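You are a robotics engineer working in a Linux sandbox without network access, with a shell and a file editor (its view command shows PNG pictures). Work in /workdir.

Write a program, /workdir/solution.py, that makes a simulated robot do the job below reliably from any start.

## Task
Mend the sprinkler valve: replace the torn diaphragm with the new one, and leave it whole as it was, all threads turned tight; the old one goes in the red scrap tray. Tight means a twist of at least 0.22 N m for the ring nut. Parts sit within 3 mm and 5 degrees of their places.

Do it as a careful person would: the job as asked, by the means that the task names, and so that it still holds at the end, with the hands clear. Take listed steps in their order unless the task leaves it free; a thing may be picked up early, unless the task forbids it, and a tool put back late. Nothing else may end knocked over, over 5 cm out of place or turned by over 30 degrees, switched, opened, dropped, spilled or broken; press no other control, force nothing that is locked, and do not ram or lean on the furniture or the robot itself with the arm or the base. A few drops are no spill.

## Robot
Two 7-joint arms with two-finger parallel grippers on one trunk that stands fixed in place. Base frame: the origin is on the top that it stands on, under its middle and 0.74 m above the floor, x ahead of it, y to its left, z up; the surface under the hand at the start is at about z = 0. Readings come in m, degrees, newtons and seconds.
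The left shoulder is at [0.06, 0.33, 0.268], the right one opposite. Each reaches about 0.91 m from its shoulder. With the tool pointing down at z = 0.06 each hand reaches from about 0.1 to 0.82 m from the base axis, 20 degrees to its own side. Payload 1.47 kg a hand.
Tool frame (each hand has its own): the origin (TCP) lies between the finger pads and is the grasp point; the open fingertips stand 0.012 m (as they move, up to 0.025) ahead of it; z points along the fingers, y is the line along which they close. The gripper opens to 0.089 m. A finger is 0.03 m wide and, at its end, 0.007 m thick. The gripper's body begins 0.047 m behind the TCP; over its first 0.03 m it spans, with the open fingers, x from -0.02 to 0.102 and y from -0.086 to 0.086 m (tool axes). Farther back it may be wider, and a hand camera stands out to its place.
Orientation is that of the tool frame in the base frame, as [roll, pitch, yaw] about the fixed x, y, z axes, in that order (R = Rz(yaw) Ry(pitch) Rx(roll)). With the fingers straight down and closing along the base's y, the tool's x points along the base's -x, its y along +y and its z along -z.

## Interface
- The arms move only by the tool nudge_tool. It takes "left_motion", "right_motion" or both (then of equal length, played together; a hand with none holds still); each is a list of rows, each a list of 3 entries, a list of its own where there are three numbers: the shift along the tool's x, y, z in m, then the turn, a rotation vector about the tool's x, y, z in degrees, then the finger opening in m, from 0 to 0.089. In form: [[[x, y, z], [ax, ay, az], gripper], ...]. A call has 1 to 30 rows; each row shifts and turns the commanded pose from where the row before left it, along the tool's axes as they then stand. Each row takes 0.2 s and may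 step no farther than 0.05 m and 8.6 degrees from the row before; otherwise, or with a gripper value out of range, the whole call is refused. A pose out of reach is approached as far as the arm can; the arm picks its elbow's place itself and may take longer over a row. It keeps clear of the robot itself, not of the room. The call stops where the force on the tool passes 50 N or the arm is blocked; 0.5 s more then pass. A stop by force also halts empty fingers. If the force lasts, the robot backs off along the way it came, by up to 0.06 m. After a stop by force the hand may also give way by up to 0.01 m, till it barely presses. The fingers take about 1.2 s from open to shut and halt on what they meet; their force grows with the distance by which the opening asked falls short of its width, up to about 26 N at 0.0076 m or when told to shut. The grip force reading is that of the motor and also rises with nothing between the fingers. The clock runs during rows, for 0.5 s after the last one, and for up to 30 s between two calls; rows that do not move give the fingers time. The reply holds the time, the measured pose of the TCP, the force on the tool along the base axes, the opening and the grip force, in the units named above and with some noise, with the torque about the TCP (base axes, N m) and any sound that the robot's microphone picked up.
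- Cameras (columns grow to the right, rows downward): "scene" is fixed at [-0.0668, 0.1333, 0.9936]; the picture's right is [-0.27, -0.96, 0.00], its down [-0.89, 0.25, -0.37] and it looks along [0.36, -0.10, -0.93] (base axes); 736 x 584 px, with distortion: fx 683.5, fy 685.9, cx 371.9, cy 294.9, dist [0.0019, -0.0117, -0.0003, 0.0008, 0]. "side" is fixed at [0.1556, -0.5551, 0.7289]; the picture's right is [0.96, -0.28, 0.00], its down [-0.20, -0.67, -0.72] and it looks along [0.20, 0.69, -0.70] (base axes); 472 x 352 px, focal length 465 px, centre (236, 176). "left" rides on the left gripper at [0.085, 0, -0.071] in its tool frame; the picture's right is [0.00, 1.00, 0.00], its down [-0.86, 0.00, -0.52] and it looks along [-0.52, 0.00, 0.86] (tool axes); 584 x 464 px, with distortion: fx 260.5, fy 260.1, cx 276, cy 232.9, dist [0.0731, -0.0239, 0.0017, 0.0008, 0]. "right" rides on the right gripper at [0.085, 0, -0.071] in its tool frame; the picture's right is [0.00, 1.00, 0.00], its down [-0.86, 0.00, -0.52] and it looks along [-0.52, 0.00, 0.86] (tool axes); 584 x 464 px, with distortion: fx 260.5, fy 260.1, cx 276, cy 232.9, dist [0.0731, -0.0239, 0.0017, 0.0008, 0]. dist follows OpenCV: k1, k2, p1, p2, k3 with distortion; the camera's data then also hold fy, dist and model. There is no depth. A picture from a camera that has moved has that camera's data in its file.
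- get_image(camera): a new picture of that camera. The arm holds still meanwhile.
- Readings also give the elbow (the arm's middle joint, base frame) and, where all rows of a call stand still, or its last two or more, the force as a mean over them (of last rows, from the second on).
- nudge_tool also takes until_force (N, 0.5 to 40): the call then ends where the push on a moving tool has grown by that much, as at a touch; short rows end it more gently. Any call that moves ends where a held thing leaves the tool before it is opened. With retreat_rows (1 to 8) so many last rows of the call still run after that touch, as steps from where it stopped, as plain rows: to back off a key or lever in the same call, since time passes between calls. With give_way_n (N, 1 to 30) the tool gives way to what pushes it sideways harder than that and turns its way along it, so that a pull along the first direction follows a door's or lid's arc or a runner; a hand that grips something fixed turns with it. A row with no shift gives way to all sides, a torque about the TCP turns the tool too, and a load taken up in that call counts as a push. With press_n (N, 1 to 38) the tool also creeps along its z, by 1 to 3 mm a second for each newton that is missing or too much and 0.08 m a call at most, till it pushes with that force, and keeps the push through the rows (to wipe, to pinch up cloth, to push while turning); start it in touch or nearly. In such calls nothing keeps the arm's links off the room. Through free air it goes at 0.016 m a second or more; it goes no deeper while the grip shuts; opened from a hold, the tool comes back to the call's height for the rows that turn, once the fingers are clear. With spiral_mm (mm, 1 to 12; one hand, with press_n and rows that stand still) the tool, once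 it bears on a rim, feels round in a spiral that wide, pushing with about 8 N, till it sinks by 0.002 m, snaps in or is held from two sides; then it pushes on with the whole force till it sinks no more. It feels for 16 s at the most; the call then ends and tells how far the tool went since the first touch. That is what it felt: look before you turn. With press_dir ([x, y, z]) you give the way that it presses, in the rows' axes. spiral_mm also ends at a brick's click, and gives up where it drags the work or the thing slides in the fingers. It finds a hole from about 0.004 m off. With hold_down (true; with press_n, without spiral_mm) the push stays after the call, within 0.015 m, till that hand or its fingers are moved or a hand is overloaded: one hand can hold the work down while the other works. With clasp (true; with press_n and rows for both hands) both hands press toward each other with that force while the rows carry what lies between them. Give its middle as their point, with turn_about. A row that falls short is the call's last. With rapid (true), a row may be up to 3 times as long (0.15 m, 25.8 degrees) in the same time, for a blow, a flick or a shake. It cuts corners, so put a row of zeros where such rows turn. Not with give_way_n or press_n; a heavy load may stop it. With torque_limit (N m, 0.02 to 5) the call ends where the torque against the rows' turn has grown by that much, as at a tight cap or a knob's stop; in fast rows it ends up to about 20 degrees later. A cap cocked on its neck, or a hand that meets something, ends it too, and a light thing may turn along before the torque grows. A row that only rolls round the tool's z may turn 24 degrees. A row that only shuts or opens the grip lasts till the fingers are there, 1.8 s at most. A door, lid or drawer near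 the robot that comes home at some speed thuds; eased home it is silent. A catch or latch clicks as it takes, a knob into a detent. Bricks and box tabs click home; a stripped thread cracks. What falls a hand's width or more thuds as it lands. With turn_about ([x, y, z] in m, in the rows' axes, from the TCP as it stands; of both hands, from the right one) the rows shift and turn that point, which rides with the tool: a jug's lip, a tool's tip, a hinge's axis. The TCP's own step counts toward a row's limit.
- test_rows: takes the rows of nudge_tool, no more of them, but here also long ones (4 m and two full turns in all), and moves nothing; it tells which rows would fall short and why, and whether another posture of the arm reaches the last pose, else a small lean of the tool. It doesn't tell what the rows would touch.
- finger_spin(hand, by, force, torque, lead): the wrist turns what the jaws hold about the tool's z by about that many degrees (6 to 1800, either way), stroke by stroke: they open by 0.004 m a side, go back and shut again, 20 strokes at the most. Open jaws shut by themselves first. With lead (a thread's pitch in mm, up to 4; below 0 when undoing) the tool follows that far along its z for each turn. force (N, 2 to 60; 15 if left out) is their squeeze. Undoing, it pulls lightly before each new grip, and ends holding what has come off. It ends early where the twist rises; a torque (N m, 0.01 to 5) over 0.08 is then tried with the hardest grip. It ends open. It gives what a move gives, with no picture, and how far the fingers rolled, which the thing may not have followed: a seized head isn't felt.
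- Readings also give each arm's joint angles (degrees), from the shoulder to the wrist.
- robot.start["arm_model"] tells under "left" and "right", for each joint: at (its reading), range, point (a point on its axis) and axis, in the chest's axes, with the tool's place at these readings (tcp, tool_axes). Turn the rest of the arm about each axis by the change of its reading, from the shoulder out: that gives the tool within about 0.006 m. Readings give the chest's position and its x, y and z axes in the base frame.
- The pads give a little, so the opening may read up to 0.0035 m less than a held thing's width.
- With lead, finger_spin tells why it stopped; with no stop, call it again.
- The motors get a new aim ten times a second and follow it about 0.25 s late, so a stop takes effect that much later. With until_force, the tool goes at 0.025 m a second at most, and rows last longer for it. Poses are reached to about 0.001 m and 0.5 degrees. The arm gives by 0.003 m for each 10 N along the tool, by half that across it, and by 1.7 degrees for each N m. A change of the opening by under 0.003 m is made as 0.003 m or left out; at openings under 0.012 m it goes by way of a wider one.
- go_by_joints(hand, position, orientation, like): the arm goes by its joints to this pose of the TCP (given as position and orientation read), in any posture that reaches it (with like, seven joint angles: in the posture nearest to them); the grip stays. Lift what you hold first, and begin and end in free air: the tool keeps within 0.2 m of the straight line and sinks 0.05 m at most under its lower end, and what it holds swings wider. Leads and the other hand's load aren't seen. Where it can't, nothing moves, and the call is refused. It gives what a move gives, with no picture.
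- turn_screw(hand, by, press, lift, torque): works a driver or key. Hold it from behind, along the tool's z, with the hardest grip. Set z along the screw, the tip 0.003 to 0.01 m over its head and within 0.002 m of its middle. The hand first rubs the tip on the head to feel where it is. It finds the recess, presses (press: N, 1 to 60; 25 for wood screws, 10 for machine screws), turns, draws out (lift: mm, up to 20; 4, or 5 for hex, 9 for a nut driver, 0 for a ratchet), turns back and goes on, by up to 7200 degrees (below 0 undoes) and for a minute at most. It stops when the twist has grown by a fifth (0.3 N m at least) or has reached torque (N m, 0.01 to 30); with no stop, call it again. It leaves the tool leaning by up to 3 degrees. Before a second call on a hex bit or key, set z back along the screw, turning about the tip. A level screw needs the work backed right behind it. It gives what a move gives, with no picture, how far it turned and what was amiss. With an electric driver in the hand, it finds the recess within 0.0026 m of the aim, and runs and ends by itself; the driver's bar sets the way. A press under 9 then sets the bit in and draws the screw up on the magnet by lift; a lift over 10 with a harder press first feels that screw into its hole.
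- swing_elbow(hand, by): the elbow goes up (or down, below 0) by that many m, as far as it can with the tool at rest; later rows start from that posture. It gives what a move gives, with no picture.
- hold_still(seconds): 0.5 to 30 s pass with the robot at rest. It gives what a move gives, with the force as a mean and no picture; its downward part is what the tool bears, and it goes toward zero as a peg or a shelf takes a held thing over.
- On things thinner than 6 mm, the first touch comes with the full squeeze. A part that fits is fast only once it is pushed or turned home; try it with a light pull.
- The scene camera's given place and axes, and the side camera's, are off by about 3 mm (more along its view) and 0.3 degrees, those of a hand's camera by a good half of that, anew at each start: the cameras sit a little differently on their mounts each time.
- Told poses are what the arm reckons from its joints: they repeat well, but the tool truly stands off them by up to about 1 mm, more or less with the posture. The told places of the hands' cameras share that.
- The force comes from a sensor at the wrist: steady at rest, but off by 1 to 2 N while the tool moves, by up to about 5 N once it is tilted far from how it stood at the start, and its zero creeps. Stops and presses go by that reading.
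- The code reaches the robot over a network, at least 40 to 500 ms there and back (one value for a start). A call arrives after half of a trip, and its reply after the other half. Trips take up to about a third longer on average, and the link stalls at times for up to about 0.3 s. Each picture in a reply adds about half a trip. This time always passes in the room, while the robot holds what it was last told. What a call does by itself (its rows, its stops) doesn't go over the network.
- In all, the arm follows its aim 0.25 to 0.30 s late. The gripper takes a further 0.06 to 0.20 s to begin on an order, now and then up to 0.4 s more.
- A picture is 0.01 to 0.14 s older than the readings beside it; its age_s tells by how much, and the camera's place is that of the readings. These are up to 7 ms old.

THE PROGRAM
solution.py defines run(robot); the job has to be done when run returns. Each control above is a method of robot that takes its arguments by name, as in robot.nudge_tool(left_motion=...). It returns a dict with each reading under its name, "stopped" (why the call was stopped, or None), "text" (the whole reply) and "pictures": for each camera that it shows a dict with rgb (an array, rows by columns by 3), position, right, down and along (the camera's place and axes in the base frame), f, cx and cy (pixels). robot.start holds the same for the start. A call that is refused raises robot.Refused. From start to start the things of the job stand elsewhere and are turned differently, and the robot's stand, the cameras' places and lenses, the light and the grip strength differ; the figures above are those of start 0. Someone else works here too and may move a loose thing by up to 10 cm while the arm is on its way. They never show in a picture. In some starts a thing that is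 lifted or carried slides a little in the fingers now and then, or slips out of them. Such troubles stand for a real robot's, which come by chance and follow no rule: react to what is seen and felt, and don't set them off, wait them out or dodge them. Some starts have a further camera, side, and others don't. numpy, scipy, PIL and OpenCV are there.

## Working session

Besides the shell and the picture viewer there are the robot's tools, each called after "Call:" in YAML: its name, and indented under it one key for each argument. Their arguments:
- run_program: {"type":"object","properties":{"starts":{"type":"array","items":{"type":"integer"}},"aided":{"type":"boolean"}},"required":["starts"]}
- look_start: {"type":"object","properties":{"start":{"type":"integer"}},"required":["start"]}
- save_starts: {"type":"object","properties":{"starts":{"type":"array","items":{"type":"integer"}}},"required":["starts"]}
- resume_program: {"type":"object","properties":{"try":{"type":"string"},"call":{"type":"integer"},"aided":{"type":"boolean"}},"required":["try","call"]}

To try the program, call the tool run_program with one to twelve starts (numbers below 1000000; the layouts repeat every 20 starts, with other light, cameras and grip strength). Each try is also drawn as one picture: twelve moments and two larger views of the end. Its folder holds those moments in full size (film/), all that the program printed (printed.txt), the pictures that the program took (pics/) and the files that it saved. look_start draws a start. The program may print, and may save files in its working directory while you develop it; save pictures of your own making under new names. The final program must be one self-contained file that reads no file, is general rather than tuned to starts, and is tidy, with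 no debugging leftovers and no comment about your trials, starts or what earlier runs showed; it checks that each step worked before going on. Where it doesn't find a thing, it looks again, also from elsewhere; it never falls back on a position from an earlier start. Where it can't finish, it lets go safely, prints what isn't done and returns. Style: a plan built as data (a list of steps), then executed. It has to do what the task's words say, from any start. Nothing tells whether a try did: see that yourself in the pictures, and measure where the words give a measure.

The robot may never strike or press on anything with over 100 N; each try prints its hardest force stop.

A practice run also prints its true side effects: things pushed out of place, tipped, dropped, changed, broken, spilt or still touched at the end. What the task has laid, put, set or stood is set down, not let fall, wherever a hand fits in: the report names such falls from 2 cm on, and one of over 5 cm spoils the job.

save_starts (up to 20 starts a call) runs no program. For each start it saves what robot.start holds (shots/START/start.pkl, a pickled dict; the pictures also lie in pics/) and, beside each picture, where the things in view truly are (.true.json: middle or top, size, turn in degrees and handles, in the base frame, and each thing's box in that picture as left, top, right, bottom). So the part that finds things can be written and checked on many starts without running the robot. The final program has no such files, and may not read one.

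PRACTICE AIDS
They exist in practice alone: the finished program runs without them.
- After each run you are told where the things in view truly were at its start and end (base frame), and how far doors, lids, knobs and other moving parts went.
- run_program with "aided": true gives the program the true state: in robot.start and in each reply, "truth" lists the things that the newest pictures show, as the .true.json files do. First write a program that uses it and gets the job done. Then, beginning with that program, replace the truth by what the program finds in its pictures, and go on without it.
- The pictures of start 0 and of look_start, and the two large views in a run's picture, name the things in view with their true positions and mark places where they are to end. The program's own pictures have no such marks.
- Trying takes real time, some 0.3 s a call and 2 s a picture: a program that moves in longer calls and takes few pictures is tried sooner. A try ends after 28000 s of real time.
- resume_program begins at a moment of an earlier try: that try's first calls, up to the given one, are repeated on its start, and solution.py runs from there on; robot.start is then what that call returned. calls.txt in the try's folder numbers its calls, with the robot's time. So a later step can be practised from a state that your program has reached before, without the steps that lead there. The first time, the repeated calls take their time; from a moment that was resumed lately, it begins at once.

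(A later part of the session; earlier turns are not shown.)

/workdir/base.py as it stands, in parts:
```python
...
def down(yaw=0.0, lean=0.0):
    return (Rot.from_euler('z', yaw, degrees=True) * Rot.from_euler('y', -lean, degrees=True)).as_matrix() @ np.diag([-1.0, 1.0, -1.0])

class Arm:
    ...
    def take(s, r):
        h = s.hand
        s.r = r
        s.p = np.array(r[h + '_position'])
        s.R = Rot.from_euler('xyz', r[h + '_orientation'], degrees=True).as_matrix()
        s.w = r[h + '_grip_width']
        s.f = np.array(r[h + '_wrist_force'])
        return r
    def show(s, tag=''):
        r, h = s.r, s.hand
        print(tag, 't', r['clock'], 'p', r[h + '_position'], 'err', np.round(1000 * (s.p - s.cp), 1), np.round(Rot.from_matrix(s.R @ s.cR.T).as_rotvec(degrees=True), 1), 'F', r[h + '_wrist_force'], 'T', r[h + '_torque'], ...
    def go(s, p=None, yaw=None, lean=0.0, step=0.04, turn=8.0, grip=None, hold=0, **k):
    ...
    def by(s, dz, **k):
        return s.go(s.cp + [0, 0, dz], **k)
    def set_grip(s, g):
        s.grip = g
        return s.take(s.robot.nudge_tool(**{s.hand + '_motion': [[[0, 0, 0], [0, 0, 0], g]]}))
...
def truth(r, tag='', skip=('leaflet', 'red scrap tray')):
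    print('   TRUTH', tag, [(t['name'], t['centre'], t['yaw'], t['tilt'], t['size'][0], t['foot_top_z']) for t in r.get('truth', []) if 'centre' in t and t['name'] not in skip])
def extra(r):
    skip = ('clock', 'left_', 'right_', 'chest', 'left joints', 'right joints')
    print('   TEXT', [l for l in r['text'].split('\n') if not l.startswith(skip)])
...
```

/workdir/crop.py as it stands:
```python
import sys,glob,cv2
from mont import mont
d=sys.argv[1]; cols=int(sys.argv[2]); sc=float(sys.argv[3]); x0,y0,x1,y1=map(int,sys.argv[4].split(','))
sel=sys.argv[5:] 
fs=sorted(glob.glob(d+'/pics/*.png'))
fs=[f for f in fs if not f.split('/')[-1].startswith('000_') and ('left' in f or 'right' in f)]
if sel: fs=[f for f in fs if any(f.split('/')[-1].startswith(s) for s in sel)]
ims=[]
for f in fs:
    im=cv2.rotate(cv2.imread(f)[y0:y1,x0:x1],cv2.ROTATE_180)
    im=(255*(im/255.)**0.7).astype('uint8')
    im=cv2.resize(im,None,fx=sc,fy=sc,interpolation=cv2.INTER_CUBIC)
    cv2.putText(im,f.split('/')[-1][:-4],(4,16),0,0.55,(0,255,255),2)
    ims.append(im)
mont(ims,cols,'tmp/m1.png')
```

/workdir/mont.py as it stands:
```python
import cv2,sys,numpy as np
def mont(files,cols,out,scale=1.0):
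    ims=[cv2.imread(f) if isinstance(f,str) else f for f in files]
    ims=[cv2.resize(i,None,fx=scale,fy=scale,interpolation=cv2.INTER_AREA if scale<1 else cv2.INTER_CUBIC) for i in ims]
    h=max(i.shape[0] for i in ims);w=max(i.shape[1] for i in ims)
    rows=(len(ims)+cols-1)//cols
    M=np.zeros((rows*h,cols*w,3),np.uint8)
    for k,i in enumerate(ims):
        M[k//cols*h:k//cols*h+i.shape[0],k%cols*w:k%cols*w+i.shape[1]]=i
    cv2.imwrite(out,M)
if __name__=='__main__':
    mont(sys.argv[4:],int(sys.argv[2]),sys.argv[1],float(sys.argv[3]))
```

```bash
cd /workdir; cat runs/010_start0/printed.txt | cut -c1-900 | head -8; python3 crop.py runs/010_start0 2 1.2 0,0,584,464
```

```text
left ((0.2, -0.1, 0.2), 0) {'stopped': None, 'every row is in reach': ''} every row is in reach
left ((0.081, -0.055, 0.039), 0) {'stopped': None, 'every row is in reach': ''} every row is in reach
left ((0.081, -0.055, 0.039), 90) {'stopped': None, 'left hand would fall short': "row 3 (row 3: the arm would meet the robot's body; short by 0.024 m and 0.0 degrees; no clear posture reaches the last pose from here; it does with the tool turned by [0.0, 30.0, 0.0] degrees about the base axes)"} left hand would fall short: row 3 (row 3: the arm would meet the robot's body; short by 0.024 m and 0.0 degrees; no clear posture reaches the last pose from here; it does with the tool turned by [0.0, 30.0, 0.0] degrees about the base axes)
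left ((0.061, -0.209, 0.039), 0) {'stopped': None, 'left hand would fall short': 'row 2, 3 (row 2: the arm would meet the other arm; short by 0.073 m and 0.0 degrees; no clear posture reaches the last pose from here; it does with the tool turned by [-30.0, 0.0, 0.0] degrees about the base axes)'} left hand would fall short: row 2, 3 (row 2: the arm would meet the other arm; short by 0.073 m and 0.0 degrees; no clear posture reaches the last pose from here; it does with the tool turned by [-30.0, 0.0, 0.0] degrees about the base axes)
left ((0.061, -0.209, 0.039), 90) {'stopped': None, 'left hand would fall short': 'row 2, 3 (row 2: the arm would meet the other arm; short by 0.088 m and 0.0 degrees; no clear posture reaches the last pose from here; it does with the tool turned by [-30.0, 0.0, 0.0] degrees about the base axes)'} left hand would fall short: row 2, 3 (row 2: the arm would meet the other arm; short by 0.088 m and 0.0 degrees; no clear posture reaches the last pose from here; it does with the tool turned by [-30.0, 0.0, 0.0] degrees about the base axes)
left ((0.231, -0.328, 0.039), 0) {'stopped': None, 'left hand would fall short': 'row 2, 3 (row 2: the arm would meet the other arm; short by 0.014 m and 0.0 degrees; no clear posture reaches the last pose from here; it does with the tool turned by [-11.0, 11.0, 0.0] degrees about the base axes)'} left hand would fall short: row 2, 3 (row 2: the arm would meet the other arm; short by 0.014 m and 0.0 degrees; no clear posture reaches the last pose from here; it does with the tool turned by [-11.0, 11.0, 0.0] degrees about the base axes)
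left ((0.231, -0.328, 0.039), 90) {'stopped': None, 'every row is in reach': ''} every row is in reach
left ((0.23, 0.22, 0.039), 0) {'stopped': None, 'every row is in reach': ''} every row is in reach
```

View /workdir/tmp/m1.png

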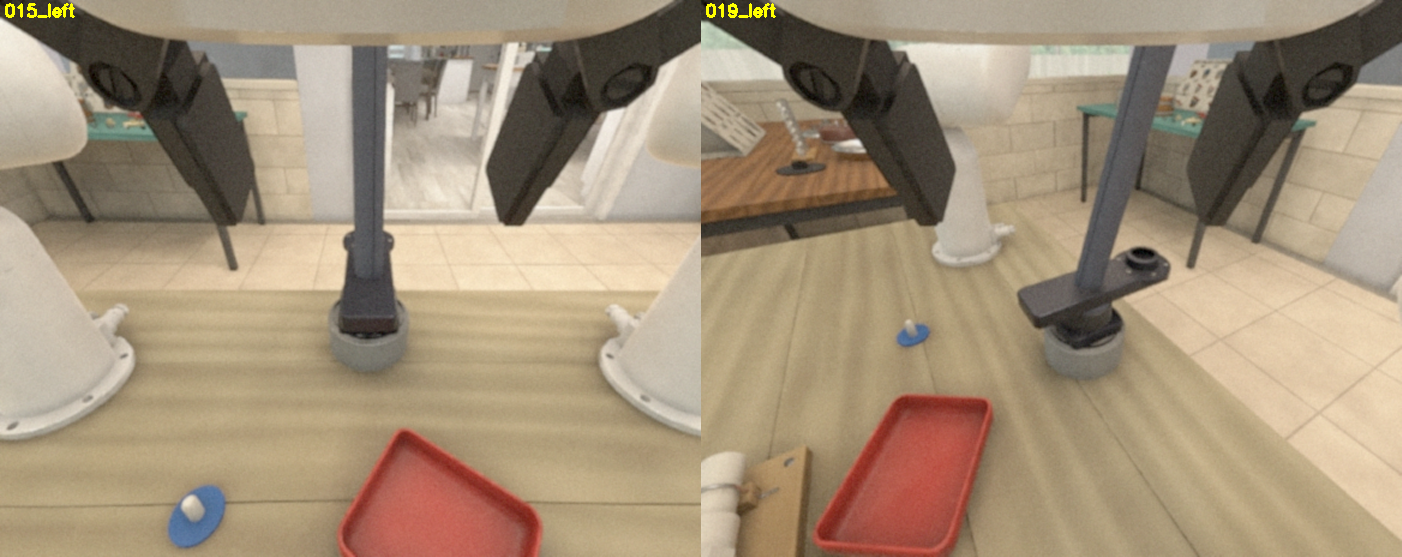

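```bash
cd /workdir
cat > ex1.py <<'E'
def run(robot):
    L, Rr = Arm(robot, 'left'), Arm(robot, 'right')
    def test(A, pts):
        rows, p, R, yaw = [], A.cp, A.cR, A.yaw
        for q, y, l in pts:
            n = max(1, math.ceil(abs(y - yaw) / 90))
            p0 = p
            for i in range(1, n + 1):
                R2 = down(yaw + (y - yaw) * i / n, l * i / n); qq = p0 + (np.array(q) - p0) * i / n
                rows.append([(R.T @ (qq - p)).tolist(), Rot.from_matrix(R.T @ R2).as_rotvec(degrees=True).tolist(), 0.03]); p, R = qq, R2
            yaw = y
        r = robot.test_rows(**{A.hand + '_motion': rows})
        t = r['text']
        return '+' if 'every row' in t else 'o' if 'other arm' in t else 'b' if 'body' in t else 's' if 'itself' in t else '-'
    P = [(0.081, -0.055), (0.089, -0.048), (0.061, -0.209), (0.126, -0.197), (0.231, -0.328), (0.143, 0.032), (0.128, -0.024), (0.185, -0.134), (0.171, -0.208), (0.186, -0.182), (0.29, -0.25), (0.39, -0.15), (0.127, 0.087), (0.327, 0.154)]
    def table(A, s, leans, P):
        for p in P:
            print(A.hand, p, ' | '.join(''.join(test(A, [((0.25, s * 0.05, 0.2), s * y, l), ((*p, 0.17), s * y, l), ((*p, 0.039), s * y, l)]) for y in range(-30, 301, 30)) for l in leans))
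    Rr.go([0.28, -0.52, 0.38]); Rr.show()
    L.go([0.25, 0.1, 0.22])
    table(L, 1, (0,), P)
    table(L, 1, (20, -20, 35, -35), P[2:4])
    L.go([0.28, 0.52, 0.38]); Rr.go([0.25, -0.1, 0.22])
    table(Rr, -1, (0, 20, -20), [P[i] for i in (2, 3, 4, 8)])
E
cat base.py ex1.py > solution.py
```

```text
(no output)
```

Call:
run_program:
  starts: [0]

```text
start 0: the program ran to its end; ended at 71 s after 412 calls; force stops 0; side effects: none; picture: runs/011_start0/film.png
truly, at the start (base frame, m): new diaphragm middle [0.185, -0.134, 0.014], turned 113.0 degrees; valve bonnet middle [0.33, 0.12, 0.107], turned -90.0 degrees; ring nut middle [0.33, 0.12, 0.082], turned -90.0 degrees; red scrap tray top [0.201, 0.051, 0.004], turned 56.0 degrees; leaflet middle [0.555, 0.246, 0.133], turned -80.0 degrees; red scrap tray middle [0.201, 0.051, 0.013], turned 56.0 degrees
truly, at the end (base frame, m): new diaphragm middle [0.185, -0.134, 0.014], turned 113.0 degrees; valve bonnet middle [0.33, 0.12, 0.107], turned -90.0 degrees; ring nut middle [0.33, 0.12, 0.082], turned -90.0 degrees; red scrap tray top [0.201, 0.051, 0.004], turned 56.0 degrees; red scrap tray middle [0.201, 0.051, 0.013], turned 56.0 degrees
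 t 3.1 p [0.2799, -0.5199, 0.3794] err [-0.1  0.1 -0.6] [0.2 0.  0. ] F [0.1, 0.5, -0.4] T [-0.08, 0.02, 0.0] w 0.0889 gf 0.1 q [56, -72, -38, 118, -43, 121, -163] 
left (0.081, -0.055) b+bbb+++bbb+
left (0.089, -0.048) b+bbb+++bbb+
left (0.061, -0.209) ooooooooooob
left (0.126, -0.197) o+ooo+o++++b
left (0.231, -0.328) +oo+++++++++
left (0.143, 0.032) ++++++++++++
left (0.128, -0.024) ++++++++++++
left (0.185, -0.134) ++++++++++++
left (0.171, -0.208) ++oo++++++++
left (0.186, -0.182) ++++++++++++
left (0.29, -0.25) ++++++++++++
left (0.39, -0.15) ++++++++++++
left (0.127, 0.087) ++++++++++++
left (0.327, 0.154) ++++++++++++
left (0.061, -0.209) oooooooob++b | ooooooobbbbb | oooooooob+bb | ooboo+ooooob
left (0.126, -0.197) ooooooo++++b | o+++++oooooo | +oooooo++++b | o++++++bbooo
right (0.061, -0.209) bbbbbbbbbbbb | bbb+++bbb-bb | bbbbbbbbbbbb
right (0.126, -0.197) --b-----b-bb | bb++++++bbbb | ++bbb-bbb+++
right (0.231, -0.328) +b++++++++++ | bb--+++++++- | +++++-----++
right (0.171, -0.208) b----------b | b--++++++-bb | +++-bbb--+++
```

```bash
cd /workdir
cat > ex1.py <<'E'
NAMES = dict(nut='ring nut', bonnet='valve bonnet', spring='valve spring', old='torn diaphragm', new='new diaphragm')
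GZ = dict(nut=0.026, bonnet=0.063, spring=0.035, old=0.039, new=0.039)
SEAT = dict(nut=0.0795, bonnet=0.075, spring=0.074, old=0.070, new=0.070)
OPEN = dict(nut=0.075, bonnet=0.042, spring=0.032, old=0.026, new=0.026)
WID = dict(nut=0.0587, bonnet=0.024, spring=0.016, old=0.0084, new=0.0084)
HOVER = dict(nut=0.148, bonnet=0.104, spring=0.102, old=0.088, new=0.088)
class Fail(Exception): pass
def run(robot):
    import pickle
    L, Rr = Arm(robot, 'left'), Arm(robot, 'right')
    K, log = {}, []
    def see(tag, cam=None):
        pic = L.pic(cam)
        for t in L.last['truth']:
            if 'centre' in t:
                if t['name'] in K and t['name'] != held[0] and np.linalg.norm(np.subtract(K[t['name']]['centre'], t['centre'])) > 0.004: print('   MOVED', t['name'], K[t['name']]['centre'], t['centre'], t['tilt'], 'at', tag, L.last['clock'])
                K[t['name']] = t
        log.append(dict(tag=tag, pic=pic, truth=L.last['truth'], p=L.p, R=L.R, w=L.w, held=held[0], clock=L.last['clock']))
    held = [None]
    def inhand(k, tag):
        see(k + ':' + tag); t = K[NAMES[k]]
        print('  ', k, tag, L.r['clock'], np.round(1000 * L.R.T @ (np.array(t['centre']) - L.p), 1), 'tilt', t['tilt'], 'w', L.w, (L.r['stopped'] or '')[:80])
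        if abs(L.w - WID[k]) > 0.003:
            L.go(hold=8); see('dropped'); see('dropped', 'scene'); print('   DROPPED', K[NAMES[k]], L.p, [l for l in L.r['text'].split('\n') if not l.startswith(('clock', 'left', 'right', 'chest'))]); return False
        return True
    def reach(p, y):
        rows, q, R = [], L.cp, L.cR
        for pp, yy in (([p[0], p[1], 0.19], (y + L.yaw) / 2), ([p[0], p[1], 0.19], y), (p, y)):
            R2 = down(yy); rows.append([(R.T @ (np.array(pp) - q)).tolist(), Rot.from_matrix(R.T @ R2).as_rotvec(degrees=True).tolist(), 0.03]); q, R = np.array(pp), R2
        return 'every row' in robot.test_rows(left_motion=rows)['text']
    def yaw_for(p):
        for y in (0, -25, 30, 60, 90, 270, 240, 120, 150, 180, 210):
            cam = np.array(p[:2]) - 0.085 * np.array([math.cos(math.radians(y)), math.sin(math.radians(y))])
            if np.linalg.norm(cam - V) > 0.05 and reach(p, y): return y
        raise Fail('reach')
    def travel(xy, yaw, z, grip=None):
        if L.cp[2] < z: L.go([L.cp[0], L.cp[1], z])
        return L.go([xy[0], xy[1], L.cp[2]], yaw, grip=grip)
    def pick(k, onvalve=False):
        for attempt in range(4):
            t = K[NAMES[k]]
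            if t['tilt'] > 10: raise Fail('lying ' + k)
            c = np.array(t['centre'][:2]); z = t['foot_top_z'][0] + GZ[k]
            travel(c, 0 if onvalve else yaw_for([*c, z]), 0.19, OPEN[k]); see(k + ':far')
            L.go([*c, z + 0.05]); see(k + ':hover')
            if np.linalg.norm(K[NAMES[k]]['centre'][:2] - c) > 0.003: continue
            L.go([*c, z + 0.015]); L.go([*c, z], step=0.004, until_force=6); see(k + ':open')
            if np.linalg.norm(K[NAMES[k]]['centre'][:2] - c) > 0.003: continue
            L.set_grip(0.0); held[0] = NAMES[k]
            if not inhand(k, 'gripped'): continue
            L.by(0.03, step=0.005)
            if inhand(k, 'lifted'): return
            L.set_grip(OPEN[k])
        raise Fail('pick')
    def carry(k, xy, yaw):
        z = max(HOVER[k], 0.105) + GZ[k]
        if L.cp[2] < z:
            L.go([L.cp[0], L.cp[1], z], step=0.02)
            if not inhand(k, 'up'): return False
        L.go([*xy, L.cp[2]], yaw, step=0.03)
        return inhand(k, 'carried')
    def release(k):
        L.set_grip(OPEN[k]); see(k + ':released'); held[0] = None; L.by(0.04); see(k + ':after'); t = K[NAMES[k]]; print(k, 'put', t['centre'], t['tilt'])
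    def put(k, xy, floor=0.0):
        while True:
            if carry(k, xy, yaw_for([*xy, GZ[k]])):
                L.go([*xy, floor + GZ[k] + 0.018], step=0.03)
                if inhand(k, 'low'): break
            pick(k)
        L.go([*xy, floor + GZ[k] - 0.005], step=0.002, until_force=2.5); L.show('  down'); release(k)
    def insert(k):
        while True:
            if carry(k, V, 0):
                L.go([*V, HOVER[k] + GZ[k]], step=0.01)
                if inhand(k, 'hover'): break
            pick(k)
        off = np.array(K[NAMES[k]]['centre'][:2]) - L.p[:2]
        xy = V - (off if np.linalg.norm(off) > 0.0012 else 0)
        if k == 'nut': L.go([*xy, 0.105 + GZ[k]], step=0.01)
        L.go([*xy, L.cp[2]])
        L.go([*xy, SEAT[k] + GZ[k] - 0.004], step=0.002, until_force=5); L.show('  in'); inhand(k, 'inserted')
    def spots():
        out = []
        lf, tr, nd = K['leaflet'], K['red scrap tray'], K['new diaphragm']
        G = [np.array([x, y]) for x in np.arange(0.13, V[0] + 0.04, 0.01) for y in np.arange(-0.25, 0.3, 0.01)]
        for g in sorted(G, key=lambda g: np.linalg.norm(g - V)):
            d = np.abs(g - V)
            if (d[0] < 0.1 and d[1] < 0.21) or np.linalg.norm(g - tr['centre'][:2]) < 0.125 or np.linalg.norm(g - nd['centre'][:2]) < 0.08 or np.linalg.norm(g - [0.06, 0.33]) < 0.23 or np.linalg.norm(g - [0.06, -0.33]) < 0.22 or any(np.linalg.norm(g - o) < 0.085 for o in out): continue
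            out.append(g)
            if len(out) == 3: return out
        raise Fail('spots')
    try:
        Rr.go([0.28, -0.52, 0.40]); L.take(Rr.r); L.go([0.28, 0.45, 0.40]); see('survey', 'scene')
        V = np.array(K['ring nut']['centre'][:2])
        L.go([V[0] - 0.02, V[1], 0.33]); see('high')
        L.go([*V, 0.2], grip=0.078); see('valve')
        if 'red scrap tray' not in K: L.go([0.22, -0.1, 0.3]); see('search'); L.go([*V, 0.2])
        S = spots(); print('V', V, 'spots', S)
        L.go([*V, 0.098]); see('valve:low'); held[0] = 'ring nut'
        for i in range(6):
            L.set_grip(0.0)
            L.go(L.cp + [0, 0, 0.0019], 225, turn=12)
            z = L.cp[2]
            if i >= 2:
                r = L.by(0.004, step=0.001, until_force=6)
                if not r['stopped'] and L.f[2] > -3: break
                L.go([*V, z])
            L.set_grip(0.072); L.go(None, 0, turn=22)
        print('strokes', i + 1); L.show()
        inhand('nut', 'free'); L.go([*V, 0.175], step=0.01); inhand('nut', 'lifted'); put('nut', S[2])
        pick('bonnet', True); put('bonnet', S[1])
        pick('spring', True); put('spring', S[0])
        pick('old', True); put('old', K['red scrap tray']['centre'][:2], 0.004)
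        for k in ('new', 'spring', 'bonnet'):
            pick(k); insert(k); release(k)
        pick('nut'); insert('nut')
        z = L.p[2]
        for i in range(7):
            L.set_grip(0.072); L.go([*V, z], 225, turn=22); L.set_grip(0.0)
            r = L.go(L.cp - [0, 0, 0.0019], 0, turn=10, torque_limit=0.25); z = L.p[2]; L.show('  tighten')
            if r['stopped'] and z < 0.1: break
        L.set_grip(0.072); L.go([*V, z], 100, turn=22)
        r = L.take(robot.finger_spin(hand='left', by=90, force=25, lead=3.0, torque=0.4)); extra(r)
        L.by(0.08); see('end'); print(K['ring nut'])
    except Fail as e:
        print('FAIL', e)
    pickle.dump(log, open('log.pkl', 'wb'))
E
cat base.py ex1.py > solution.py
```

```text
(no output)
```

Call:
run_program:
  starts: [1,2,3,4]
  aided: true

```text
start 1: the program crashed; ended at 6 s after 3 calls; force stops 0; side effects: none; picture: runs/012_start1/film.png
truly, at the start (base frame, m): new diaphragm middle [0.081, -0.055, 0.014], turned 25.0 degrees; valve bonnet middle [0.23, 0.02, 0.107], turned -90.0 degrees; ring nut middle [0.23, 0.02, 0.082], turned -90.0 degrees; red scrap tray top [0.29, -0.25, 0.004], turned -90.0 degrees; leaflet middle [0.461, 0.127, 0.133], turned -91.0 degrees; red scrap tray middle [0.29, -0.25, 0.013], turned -90.0 degrees
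truly, at the end (base frame, m): new diaphragm middle [0.081, -0.055, 0.014], turned 25.0 degrees; valve bonnet middle [0.23, 0.02, 0.107], turned -90.0 degrees; ring nut middle [0.23, 0.02, 0.082], turned -90.0 degrees; red scrap tray top [0.29, -0.25, 0.004], turned -90.0 degrees
Traceback (most recent call last):
  File "solution.py", line 168, in run
    Rr.go([0.28, -0.52, 0.40]); L.take(Rr.r); L.go([0.28, 0.45, 0.40]); see('survey', 'scene')
                                                                        ~~~^^^^^^^^^^^^^^^^^^^
  File "solution.py", line 93, in see
    log.append(dict(tag=tag, pic=pic, truth=L.last['truth'], p=L.p, R=L.R, w=L.w, held=held[0], clock=L.last['clock']))
                                                                                                      ~~~~~~^^^^^^^^^
KeyError: 'clock'

start 2: the program crashed; ended at 5 s after 3 calls; force stops 0; side effects: none; picture: runs/012_start2/film.png
truly, at the start (base frame, m): new diaphragm middle [0.188, -0.1, 0.014], turned 41.0 degrees; valve bonnet middle [0.38, 0.12, 0.107], turned -90.0 degrees; ring nut middle [0.38, 0.12, 0.082], turned -90.0 degrees; red scrap tray top [0.325, -0.149, 0.004], turned -165.0 degrees; leaflet middle [0.624, 0.082, 0.133], turned -106.0 degrees; red scrap tray middle [0.325, -0.149, 0.013], turned -165.0 degrees
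truly, at the end (base frame, m): new diaphragm middle [0.188, -0.1, 0.014], turned 41.0 degrees; valve bonnet middle [0.38, 0.12, 0.107], turned -90.0 degrees; ring nut middle [0.38, 0.12, 0.082], turned -90.0 degrees; red scrap tray top [0.325, -0.149, 0.004], turned -165.0 degrees
Traceback (most recent call last):
  File "solution.py", line 168, in run
    Rr.go([0.28, -0.52, 0.40]); L.take(Rr.r); L.go([0.28, 0.45, 0.40]); see('survey', 'scene')
                                                                        ~~~^^^^^^^^^^^^^^^^^^^
  File "solution.py", line 93, in see
    log.append(dict(tag=tag, pic=pic, truth=L.last['truth'], p=L.p, R=L.R, w=L.w, held=held[0], clock=L.last['clock']))
                                                                                                      ~~~~~~^^^^^^^^^
KeyError: 'clock'

start 3: the program crashed; ended at 6 s after 3 calls; force stops 0; side effects: none; picture: runs/012_start3/film.png
truly, at the start (base frame, m): new diaphragm middle [0.126, -0.197, 0.014], turned 17.0 degrees; valve bonnet middle [0.23, 0.12, 0.107], turned -90.0 degrees; ring nut middle [0.23, 0.12, 0.082], turned -90.0 degrees; red scrap tray top [0.127, 0.087, 0.004], turned -96.0 degrees; leaflet middle [0.464, 0.17, 0.133], turned -94.0 degrees; red scrap tray middle [0.127, 0.087, 0.013], turned -96.0 degrees
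truly, at the end (base frame, m): new diaphragm middle [0.126, -0.197, 0.014], turned 17.0 degrees; valve bonnet middle [0.23, 0.12, 0.107], turned -90.0 degrees; ring nut middle [0.23, 0.12, 0.082], turned -90.0 degrees; red scrap tray top [0.127, 0.087, 0.004], turned -96.0 degrees
Traceback (most recent call last):
  File "solution.py", line 168, in run
    Rr.go([0.28, -0.52, 0.40]); L.take(Rr.r); L.go([0.28, 0.45, 0.40]); see('survey', 'scene')
                                                                        ~~~^^^^^^^^^^^^^^^^^^^
  File "solution.py", line 93, in see
    log.append(dict(tag=tag, pic=pic, truth=L.last['truth'], p=L.p, R=L.R, w=L.w, held=held[0], clock=L.last['clock']))
                                                                                                      ~~~~~~^^^^^^^^^
KeyError: 'clock'

start 4: the program crashed; ended at 5 s after 3 calls; force stops 0; side effects: none; picture: runs/012_start4/film.png
truly, at the start (base frame, m): new diaphragm middle [0.143, 0.032, 0.014], turned -53.0 degrees; valve bonnet middle [0.23, 0.07, 0.107], turned -90.0 degrees; ring nut middle [0.23, 0.07, 0.082], turned -90.0 degrees; red scrap tray top [0.171, -0.208, 0.004], turned 108.0 degrees; leaflet middle [0.451, -0.006, 0.133], turned -108.0 degrees; red scrap tray middle [0.171, -0.208, 0.013], turned 108.0 degrees
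truly, at the end (base frame, m): new diaphragm middle [0.143, 0.032, 0.014], turned -53.0 degrees; valve bonnet middle [0.23, 0.07, 0.107], turned -90.0 degrees; ring nut middle [0.23, 0.07, 0.082], turned -90.0 degrees; red scrap tray top [0.171, -0.208, 0.004], turned 108.0 degrees
Traceback (most recent call last):
  File "solution.py", line 168, in run
    Rr.go([0.28, -0.52, 0.40]); L.take(Rr.r); L.go([0.28, 0.45, 0.40]); see('survey', 'scene')
                                                                        ~~~^^^^^^^^^^^^^^^^^^^
  File "solution.py", line 93, in see
    log.append(dict(tag=tag, pic=pic, truth=L.last['truth'], p=L.p, R=L.R, w=L.w, held=held[0], clock=L.last['clock']))
                                                                                                      ~~~~~~^^^^^^^^^
KeyError: 'clock'
```

```bash
cd /workdir; sed -i "s/L.last\['clock'\]/L.r['clock']/g" ex1.py; cat base.py ex1.py > solution.py
```

```text
(no output)
```

Call:
run_program:
  starts: [1,2,3,4]
  aided: true

```text
start 1: the program ran to its end; ended at 347 s after 235 calls; force stops 0; side effects: none; picture: runs/013_start1/film.png
truly, at the start (base frame, m): new diaphragm middle [0.081, -0.055, 0.014], turned 25.0 degrees; valve bonnet middle [0.23, 0.02, 0.107], turned -90.0 degrees; ring nut middle [0.23, 0.02, 0.082], turned -90.0 degrees; red scrap tray top [0.29, -0.25, 0.004], turned -90.0 degrees; leaflet middle [0.461, 0.127, 0.133], turned -91.0 degrees; red scrap tray middle [0.29, -0.25, 0.013], turned -90.0 degrees
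truly, at the end (base frame, m): new diaphragm middle [0.23, 0.021, 0.084], turned 25.0 degrees; valve bonnet middle [0.23, 0.021, 0.107], turned -90.0 degrees; ring nut middle [0.23, 0.02, 0.082], turned -9.0 degrees; torn diaphragm middle [0.289, -0.25, 0.018], turned -90.0 degrees; red scrap tray top [0.29, -0.25, 0.004], turned -90.0 degrees; leaflet middle [0.461, 0.127, 0.133], turned -91.0 degrees; red scrap tray middle [0.29, -0.25, 0.013], turned -90.0 degrees
ed 226.6 [-0.   0.2 31.3] tilt 0 w 0.024 
   bonnet up 228.7 [ 0.4 -0.5 31.1] tilt 0 w 0.024 
   bonnet carried 231.8 [ 0.3 -0.3 31.9] tilt 0 w 0.024 
   bonnet hover 233.2 [ 0.1 -0.2 30.8] tilt 0 w 0.024 
  in t 239.0 p [0.23, 0.0209, 0.1381] err [0.  0.9 0. ] [-0.2 -0.2 -0. ] F [0.9, -1.7, 0.0] T [-0.01, -0.03, -0.01] w 0.024 gf 27.8 q [54, -15, 7, 149, 2, 46, -121] stopped in row 17 (left hand): the force on the tool changed by as much as was asked; the 
   bonnet inserted 239.0 [ 0.1  0.2 31.1] tilt 0 w 0.024 stopped in row 17 (left hand): the force on the tool changed by as much as was a
bonnet put [0.23, 0.021, 0.107] 0
   nut gripped 254.4 [ 0.2 -0.4 15.8] tilt 0 w 0.0588 
   nut lifted 256.9 [ 0.5 -0.2 15.9] tilt 0 w 0.0588 
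   nut up 259.4 [-0.5 -0.4 16.3] tilt 0 w 0.0588 
   nut carried 261.9 [-0.6 -0.5 16.5] tilt 0 w 0.0588 
   nut hover 263.3 [-0.6 -0.4 16.5] tilt 0 w 0.0588 
  in t 270.2 p [0.2298, 0.0202, 0.1059] err [-0.2  0.2  0. ] [-0.1 -0.1 -0. ] F [0.0, -0.3, 0.2] T [0.04, 0.02, 0.01] w 0.0588 gf 26.8 q [53, -11, 9, 151, 2, 40, -120] stopped in row 14 (left hand): the force on the tool changed by as much as was asked; the 
   nut inserted 270.2 [-0.2 -0.2 16.9] tilt 0 w 0.0588 stopped in row 14 (left hand): the force on the tool changed by as much as was a
  tighten t 282.5 p [0.2292, 0.0201, 0.1044] err [-0.8  0.1  0.4] [ 0.   0.1 -0.6] F [-3.6, 0.4, 4.9] T [0.06, -0.03, 0.05] w 0.0588 gf 27.0 q [51, -10, 10, 151, 3, 40, -122] 
  tighten t 294.8 p [0.2299, 0.0201, 0.1015] err [-0.1  0.1 -1. ] [-0.   0.  -0.3] F [-2.4, -2.6, -0.3] T [0.06, 0.06, 0.05] w 0.0588 gf 27.4 q [50, -10, 12, 151, 3, 39, -121] 
  tighten t 306.8 p [0.2294, 0.0202, 0.0982] err [-0.6  0.2 -1.4] [ 0.1 -0.1 -0.4] F [-4.7, 0.3, 1.4] T [-0.04, -0.04, 0.05] w 0.0588 gf 27.5 q [48, -10, 13, 151, 3, 38, -122] 
  tighten t 319.3 p [0.2296, 0.0202, 0.095] err [-0.4  0.2 -1.3] [-0.1  0.2 -0.3] F [-4.4, 2.8, 6.2] T [0.04, -0.04, 0.03] w 0.0588 gf 27.4 q [48, -9, 14, 151, 4, 38, -122] 
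  tighten t 328.2 p [0.2317, 0.0202, 0.0928] err [0. 0. 0.] [0. 0. 0.] F [3.1, -0.1, -0.1] T [0.08, -0.11, 0.03] w 0.0588 gf 26.5 q [29, -10, 33, 151, 8, 38, 49] stopped in row 7 (left hand): the torque grew by the amount asked; the commanded pose is n
   TEXT ['fingers rolled: 2.0', 'strokes: 2', 'stopped: the twist at the wrist rose to the torque asked for']
{'name': 'ring nut', 'centre': [0.23, 0.02, 0.082], 'size': [0.059, 0.059, 0.019], 'yaw': -9.0, 'tilt': 0, 'foot_top_z': [0.072, 0.091]}

start 2: the program ran to its end; ended at 285 s after 241 calls; force stops 0; side effects: none; picture: runs/013_start2/film.png
truly, at the start (base frame, m): new diaphragm middle [0.188, -0.1, 0.014], turned 41.0 degrees; valve bonnet middle [0.38, 0.12, 0.107], turned -90.0 degrees; ring nut middle [0.38, 0.12, 0.082], turned -90.0 degrees; red scrap tray top [0.325, -0.149, 0.004], turned -165.0 degrees; leaflet middle [0.624, 0.082, 0.133], turned -106.0 degrees; red scrap tray middle [0.325, -0.149, 0.013], turned -165.0 degrees
truly, at the end (base frame, m): new diaphragm middle [0.38, 0.12, 0.084], turned 42.0 degrees; valve bonnet middle [0.38, 0.119, 0.107], turned -92.0 degrees; ring nut middle [0.38, 0.12, 0.082], turned -153.0 degrees; torn diaphragm middle [0.325, -0.15, 0.018], turned -94.0 degrees; red scrap tray top [0.325, -0.149, 0.004], turned -165.0 degrees; leaflet middle [0.624, 0.082, 0.133], turned -106.0 degrees; red scrap tray middle [0.325, -0.149, 0.013], turned -165.0 degrees
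0.0241 
   bonnet up 185.2 [ 1.5 -0.4 31. ] tilt 0 w 0.0241 
   bonnet carried 186.9 [ 2.7  0.6 30.9] tilt 0 w 0.0241 
   bonnet hover 187.8 [ 2.3  0.4 30.5] tilt 0 w 0.0241 
  in t 192.3 p [0.3832, 0.1187, 0.1414] err [ 1. -1.  0.] [-0.1 -0.1 -0. ] F [-0.6, 0.9, 0.0] T [-0.01, 0.09, -0.01] w 0.0241 gf 28.1 q [97, -20, -63, 141, -23, 50, -129] stopped in row 15 (left hand): the force on the tool changed by as much as was asked; the 
   bonnet inserted 192.3 [ 2.3  0.4 31.4] tilt 0 w 0.0241 stopped in row 15 (left hand): the force on the tool changed by as much as was a
bonnet put [0.38, 0.12, 0.107] 0
   nut gripped 202.5 [ 1.3  0.1 16.3] tilt 0 w 0.0588 
   nut lifted 204.4 [ 1.5  0.4 16.9] tilt 0 w 0.0588 
   nut up 206.3 [ 1.8  0.6 16.9] tilt 0 w 0.0588 
   nut carried 208.7 [ 1.3 -0.1 16.3] tilt 0 w 0.0588 
   nut hover 210.3 [ 1.7  0.6 16.2] tilt 0 w 0.0588 
  in t 216.0 p [0.3805, 0.1198, 0.106] err [-1.2  0.4  0. ] [ 0.1  0.3 -0. ] F [-2.5, -0.6, -1.7] T [0.0, 0.02, 0.01] w 0.0588 gf 27.3 q [104, -14, -71, 144, -19, 43, -132] stopped in row 13 (left hand): the force on the tool changed by as much as was asked; the 
   nut inserted 216.0 [ 0.4  0.2 17. ] tilt 0 w 0.0588 stopped in row 13 (left hand): the force on the tool changed by as much as was a
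  tighten t 227.1 p [0.3798, 0.1199, 0.1047] err [-0.2 -0.1  0.6] [-0.2 -0.1 -0.1] F [-4.1, 0.6, 1.1] T [-0.04, -0.02, 0.05] w 0.0588 gf 27.0 q [102, -14, -70, 144, -19, 42, -132] 
  tighten t 238.6 p [0.3797, 0.1199, 0.1033] err [-0.3 -0.1  0.5] [-0.2 -0.1 -0. ] F [-3.8, 2.0, 1.4] T [-0.05, 0.03, 0.06] w 0.0588 gf 26.7 q [101, -12, -68, 145, -18, 41, -134] 
  tighten t 250.0 p [0.3799, 0.1196, 0.1013] err [-0.1 -0.4 -0.1] [-0.2 -0.   0. ] F [-3.3, 2.1, 0.5] T [-0.02, -0.01, -0.04] w 0.0588 gf 26.9 q [100, -11, -67, 145, -16, 40, -135] 
  tighten t 261.6 p [0.3798, 0.1198, 0.0988] err [-0.2 -0.2 -0.6] [ 0.1  0.3 -0.2] F [-5.7, 1.6, 2.2] T [-0.59, 0.15, 0.03] w 0.0588 gf 27.3 q [99, -9, -66, 145, -13, 40, -137] 
  tighten t 269.6 p [0.3806, 0.1197, 0.0972] err [0. 0. 0.] [0. 0. 0.] F [1.1, 1.2, -0.3] T [-0.32, 0.12, -0.62] w 0.0588 gf 27.7 q [74, -5, -41, 145, -5, 39, 30] stopped in row 7 (left hand): the torque grew by the amount asked; the commanded pose is n
   TEXT ['fingers rolled: 1.0', 'strokes: 2', 'stopped: the twist at the wrist rose to the torque asked for']
{'name': 'ring nut', 'centre': [0.38, 0.12, 0.082], 'size': [0.059, 0.059, 0.019], 'yaw': -153.0, 'tilt': 0, 'foot_top_z': [0.072, 0.091]}

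start 3: the program ran to its end; ended at 299 s after 235 calls; force stops 0; side effects: none; picture: runs/013_start3/film.png
truly, at the start (base frame, m): new diaphragm middle [0.126, -0.197, 0.014], turned 17.0 degrees; valve bonnet middle [0.23, 0.12, 0.107], turned -90.0 degrees; ring nut middle [0.23, 0.12, 0.082], turned -90.0 degrees; red scrap tray top [0.127, 0.087, 0.004], turned -96.0 degrees; leaflet middle [0.464, 0.17, 0.133], turned -94.0 degrees; red scrap tray middle [0.127, 0.087, 0.013], turned -96.0 degrees
truly, at the end (base frame, m): new diaphragm middle [0.23, 0.12, 0.084], turned 17.0 degrees; valve bonnet middle [0.23, 0.12, 0.107], turned -100.0 degrees; ring nut middle [0.23, 0.12, 0.082], turned -7.0 degrees; torn diaphragm middle [0.127, 0.087, 0.018], turned -90.0 degrees; red scrap tray top [0.127, 0.087, 0.004], turned -96.0 degrees; red scrap tray middle [0.127, 0.087, 0.013], turned -96.0 degrees; leaflet middle [0.464, 0.17, 0.133], turned -94.0 degrees
6] tilt 0 w 0.0241 
   bonnet up 189.4 [-0.7  0.5 30.8] tilt 0 w 0.0241 
   bonnet carried 191.8 [-0.2  0.6 31.8] tilt 0 w 0.0241 
   bonnet hover 192.7 [-0.   0.9 31.5] tilt 0 w 0.0241 
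  in t 197.9 p [0.2306, 0.1198, 0.138] err [ 0.6 -0.2  0. ] [-0.  -0.1 -0.1] F [-0.5, 0.4, 0.8] T [-0.09, -0.03, 0.01] w 0.0241 gf 28.6 q [19, -40, 33, 162, 25, 55, -149] stopped in row 17 (left hand): the force on the tool changed by as much as was asked; the 
   bonnet inserted 197.9 [ 0.7  0.2 31. ] tilt 0 w 0.0241 stopped in row 17 (left hand): the force on the tool changed by as much as was a
bonnet put [0.23, 0.12, 0.107] 0
   nut gripped 211.1 [-0.7  0.5 15.7] tilt 0 w 0.0588 
   nut lifted 213.1 [-1.2  0.2 16.3] tilt 0 w 0.0588 
   nut up 215.1 [-0.9  0.6 16. ] tilt 0 w 0.0588 
   nut carried 218.0 [-0.5  0.4 16.2] tilt 0 w 0.0588 
   nut hover 219.0 [-1.2 -0.1 16.4] tilt 0 w 0.0588 
  in t 225.1 p [0.2291, 0.1195, 0.106] err [ 0.3 -0.6  0. ] [-0.  -0.1 -0.1] F [0.0, 0.0, 0.9] T [-0.05, -0.05, 0.01] w 0.0588 gf 27.6 q [18, -35, 38, 165, 28, 48, -150] stopped in row 15 (left hand): the force on the tool changed by as much as was asked; the 
   nut inserted 225.1 [-0.9  0.5 17. ] tilt 0 w 0.0588 stopped in row 15 (left hand): the force on the tool changed by as much as was a
  tighten t 236.8 p [0.2295, 0.1198, 0.1046] err [-0.5 -0.2  0.5] [-0.1  0.1 -0.2] F [-5.1, -0.1, 4.8] T [-0.04, -0.01, 0.04] w 0.0588 gf 27.3 q [17, -35, 38, 165, 29, 48, -150] 
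  tighten t 248.5 p [0.2301, 0.1197, 0.1019] err [ 0.1 -0.3 -0.8] [-0.1  0.1 -0.4] F [-4.6, 0.0, 1.8] T [-0.08, -0.03, 0.04] w 0.0588 gf 26.8 q [17, -34, 38, 165, 29, 47, -151] 
  tighten t 260.3 p [0.2298, 0.1195, 0.0983] err [-0.2 -0.5 -1.7] [-0.1 -0.1 -0.1] F [0.4, 0.7, 0.4] T [0.05, -0.09, -0.02] w 0.0588 gf 27.1 q [17, -34, 39, 165, 29, 46, -151] 
  tighten t 271.6 p [0.2297, 0.1196, 0.094] err [-0.3 -0.4 -2.4] [ 0.1  0.3 -0.3] F [-4.6, -0.7, 3.1] T [-0.02, -0.15, 0.03] w 0.0588 gf 28.1 q [16, -33, 40, 165, 29, 45, -151] 
  tighten t 279.9 p [0.2306, 0.1197, 0.0916] err [0. 0. 0.] [0. 0. 0.] F [-0.2, -1.2, 0.5] T [0.45, -0.13, -0.11] w 0.0588 gf 27.1 q [-11, -58, 68, 162, 59, 66, 15] stopped in row 5 (left hand): the torque grew by the amount asked; the commanded pose is n
   TEXT ['fingers rolled: 9.0', 'strokes: 2', 'stopped: the twist at the wrist rose to the torque asked for']
{'name': 'ring nut', 'centre': [0.23, 0.12, 0.082], 'size': [0.059, 0.059, 0.019], 'yaw': -7.0, 'tilt': 0, 'foot_top_z': [0.072, 0.091]}

start 4: the program ran to its end; ended at 10 s after 7 calls; force stops 0; side effects: none; picture: runs/013_start4/film.png
truly, at the start (base frame, m): new diaphragm middle [0.143, 0.032, 0.014], turned -53.0 degrees; valve bonnet middle [0.23, 0.07, 0.107], turned -90.0 degrees; ring nut middle [0.23, 0.07, 0.082], turned -90.0 degrees; red scrap tray top [0.171, -0.208, 0.004], turned 108.0 degrees; leaflet middle [0.451, -0.006, 0.133], turned -108.0 degrees; red scrap tray middle [0.171, -0.208, 0.013], turned 108.0 degrees
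truly, at the end (base frame, m): new diaphragm middle [0.143, 0.032, 0.014], turned -53.0 degrees; valve bonnet middle [0.23, 0.07, 0.107], turned -90.0 degrees; ring nut middle [0.23, 0.07, 0.082], turned -90.0 degrees; red scrap tray top [0.171, -0.208, 0.004], turned 108.0 degrees; leaflet middle [0.451, -0.006, 0.133], turned -108.0 degrees; red scrap tray middle [0.171, -0.208, 0.013], turned 108.0 degrees
FAIL spots
```

```bash
cd /workdir; cp ex1.py aided1.py
ls runs/013_start1; grep -H -E "MOVED|DROP|FAIL|strokes [0-9]|spots" runs/013*/printed.txt | cut -c1-220; grep -h -E " (gripped|lifted|up|carried|low|hover) " runs/013_start2/printed.txt | awk '{printf "%s;", $0} NR%3==0{print ""}' | sed 's/tilt/t/g; s/   */ /g'
```

```text
calls.txt
film
film.png
log.pkl
pics
printed.txt
solution.py
runs/013_start1/printed.txt:V [0.23 0.02] spots [array([0.13, 0.02]), array([0.13, 0.11]), array([ 0.13, -0.12])]
runs/013_start1/printed.txt:strokes 4
runs/013_start1/printed.txt:   MOVED valve spring [0.13, 0.021, 0.117] [0.13, 0.02, 0.013] 0 at spring:after 129.1
runs/013_start2/printed.txt:V [0.38 0.12] spots [array([0.27, 0.12]), array([0.27, 0.03]), array([0.27, 0.21])]
runs/013_start2/printed.txt:strokes 5
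runs/013_start3/printed.txt:V [0.23 0.12] spots [array([ 0.13, -0.04]), array([ 0.23, -0.1 ]), array([ 0.26, -0.18])]
runs/013_start3/printed.txt:strokes 4
runs/013_start4/printed.txt:FAIL spots
 nut lifted 65.8 [ 0.8 -0.3 15.6] t 0 w 0.0588 ; nut carried 72.3 [-0. 0.4 15.7] t 0 w 0.0588 ; nut low 74.0 [ 0.4 -0.1 21. ] t 0 w 0.0588 ;
 bonnet gripped 85.7 [ 0.3 -0.2 31.1] t 0 w 0.0241 ; bonnet lifted 87.5 [ 0.5 0.4 31.2] t 0 w 0.0241 ; bonnet carried 89.4 [ 0.2 0.3 31.4] t 0 w 0.0241 ;
 bonnet low 90.7 [ 0.8 0.5 31.8] t 0 w 0.0241 ; spring gripped 104.4 [ 1. -0. 22.] t 0 w 0.0159 ; spring lifted 106.5 [ 0.8 -0.4 21.3] t 0 w 0.0155 ;
 spring up 107.4 [ 0.7 -0.1 21. ] t 0 w 0.0155 ; spring carried 108.9 [ 1.1 -0.5 21.4] t 0 w 0.0155 ; spring low 110.3 [ 1. 0.2 20.9] t 0 w 0.0155 ;
 old gripped 124.1 [ 1.6 -0.2 25.3] t 0 w 0.0085 ; old lifted 126.0 [ 1.1 -0.1 25.5] t 0 w 0.0085 ; old up 126.9 [ 1.6 0.4 26.2] t 0 w 0.0085 ;
 old carried 130.3 [ 1.7 0.1 24.9] t 0 w 0.0085 ; old low 131.7 [ 1.4 -0.2 24.6] t 0 w 0.0085 ; new gripped 144.7 [ 1.5 -0.4 24.8] t 0 w 0.0085 ;
 new lifted 146.7 [ 1.6 0.5 24.8] t 0 w 0.0085 ; new up 148.2 [ 1.6 -0.3 24.7] t 0 w 0.0085 ; new carried 150.9 [ 1.6 0.5 25.4] t 0 w 0.0085 ;
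 new hover 151.9 [ 1.9 0.5 25.4] t 0 w 0.0085 ; spring gripped 163.8 [ 1.7 0.7 22.5] t 0 w 0.0155 ; spring lifted 165.6 [ 2.3 0.1 23.4] t 0 w 0.0155 ;
 spring up 167.1 [ 2.1 -0.3 23. ] t 0 w 0.0155 ; spring carried 168.6 [ 1.5 0.7 22.7] t 0 w 0.0155 ; spring hover 169.4 [ 1.9 0.4 23.2] t 0 w 0.0155 ;
 bonnet gripped 181.9 [ 1.9 0.4 30.6] t 0 w 0.0241 ; bonnet lifted 183.8 [ 1.5 0.2 30.7] t 0 w 0.0241 ; bonnet up 185.2 [ 1.5 -0.4 31. ] t 0 w 0.0241 ;
 bonnet carried 186.9 [ 2.7 0.6 30.9] t 0 w 0.0241 ; bonnet hover 187.8 [ 2.3 0.4 30.5] t 0 w 0.0241 ; nut gripped 202.5 [ 1.3 0.1 16.3] t 0 w 0.0588 ;
 nut lifted 204.4 [ 1.5 0.4 16.9] t 0 w 0.0588 ; nut up 206.3 [ 1.8 0.6 16.9] t 0 w 0.0588 ; nut carried 208.7 [ 1.3 -0.1 16.3] t 0 w 0.0588 ;
 nut hover 210.3 [ 1.7 0.6 16.2] t 0 w 0.0588 ;
```

```bash
cd /workdir; python3 - <<'E'
s=open('base.py').read()
s=s.replace("""                break
        return r
    def by""","""                break
        if not r['stopped'] and np.linalg.norm(s.f) < 2.5 and np.linalg.norm(s.p - s.cp) < 0.004:
            s.cp = s.cp + 0.35 * (s.p - s.cp)
            s.cR = Rot.from_rotvec(0.35 * Rot.from_matrix(s.R @ s.cR.T).as_rotvec()).as_matrix() @ s.cR
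        return r
    def by""")
open('base.py','w').write(s)
s=open('aided1.py').read()
s=s.replace("for x in np.arange(0.13, V[0] + 0.04, 0.01) for y in np.arange(-0.25, 0.3, 0.01)]","for x in np.arange(0.11, V[0] + 0.2, 0.01) for y in np.arange(-0.25, 0.4, 0.01)]\n        a = math.radians(lf['yaw'] + 90); G = [g for g in G if (g - lf['centre'][:2]) @ [math.cos(a), math.sin(a)] < -0.145]")
s=s.replace("(d[0] < 0.1 and d[1] < 0.21)","(d[0] < 0.09 and d[1] < 0.195)").replace("< 0.125 or","< 0.115 or").replace("[0.06, 0.33]) < 0.23","[0.06, 0.33]) < 0.2").replace("< 0.085 for o","< 0.075 for o")
s=s.replace("""        z = L.p[2]
        for i in range(7):
            L.set_grip(0.072); L.go([*V, z], 225, turn=22); L.set_grip(0.0)
            r = L.go(L.cp - [0, 0, 0.0019], 0, turn=10, torque_limit=0.25); z = L.p[2]; L.show('  tighten')
            if r['stopped'] and z < 0.1: break
        L.set_grip(0.072); L.go([*V, z], 100, turn=22)""","""        for i in range(7):
            z = max(0.098, 0.1055 - 0.0019 * i)
            L.set_grip(0.072); L.go([*V, z], 225, turn=22); see('nut:stroke'); L.set_grip(0.0)
            r = L.go(L.cp - [0, 0, 0.0019], 0, turn=10, torque_limit=0.25)
            if r['stopped']: print('tight at', i, L.yaw)
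            if r['stopped'] and i > 2: break
        L.set_grip(0.072); L.go([*V, z], 100, turn=22)""")
s=s.replace("    pickle.dump(","    print('.\\n' * 900)\n    pickle.dump(")
open('aided1.py','w').write(s)
E
sed -i "s/print('.\\\\n' \* 900)/print(' ' * 2500)/" aided1.py; grep -n "2500" aided1.py; cat base.py aided1.py > solution.py
```

```text
129:    print(' ' * 2500)
```

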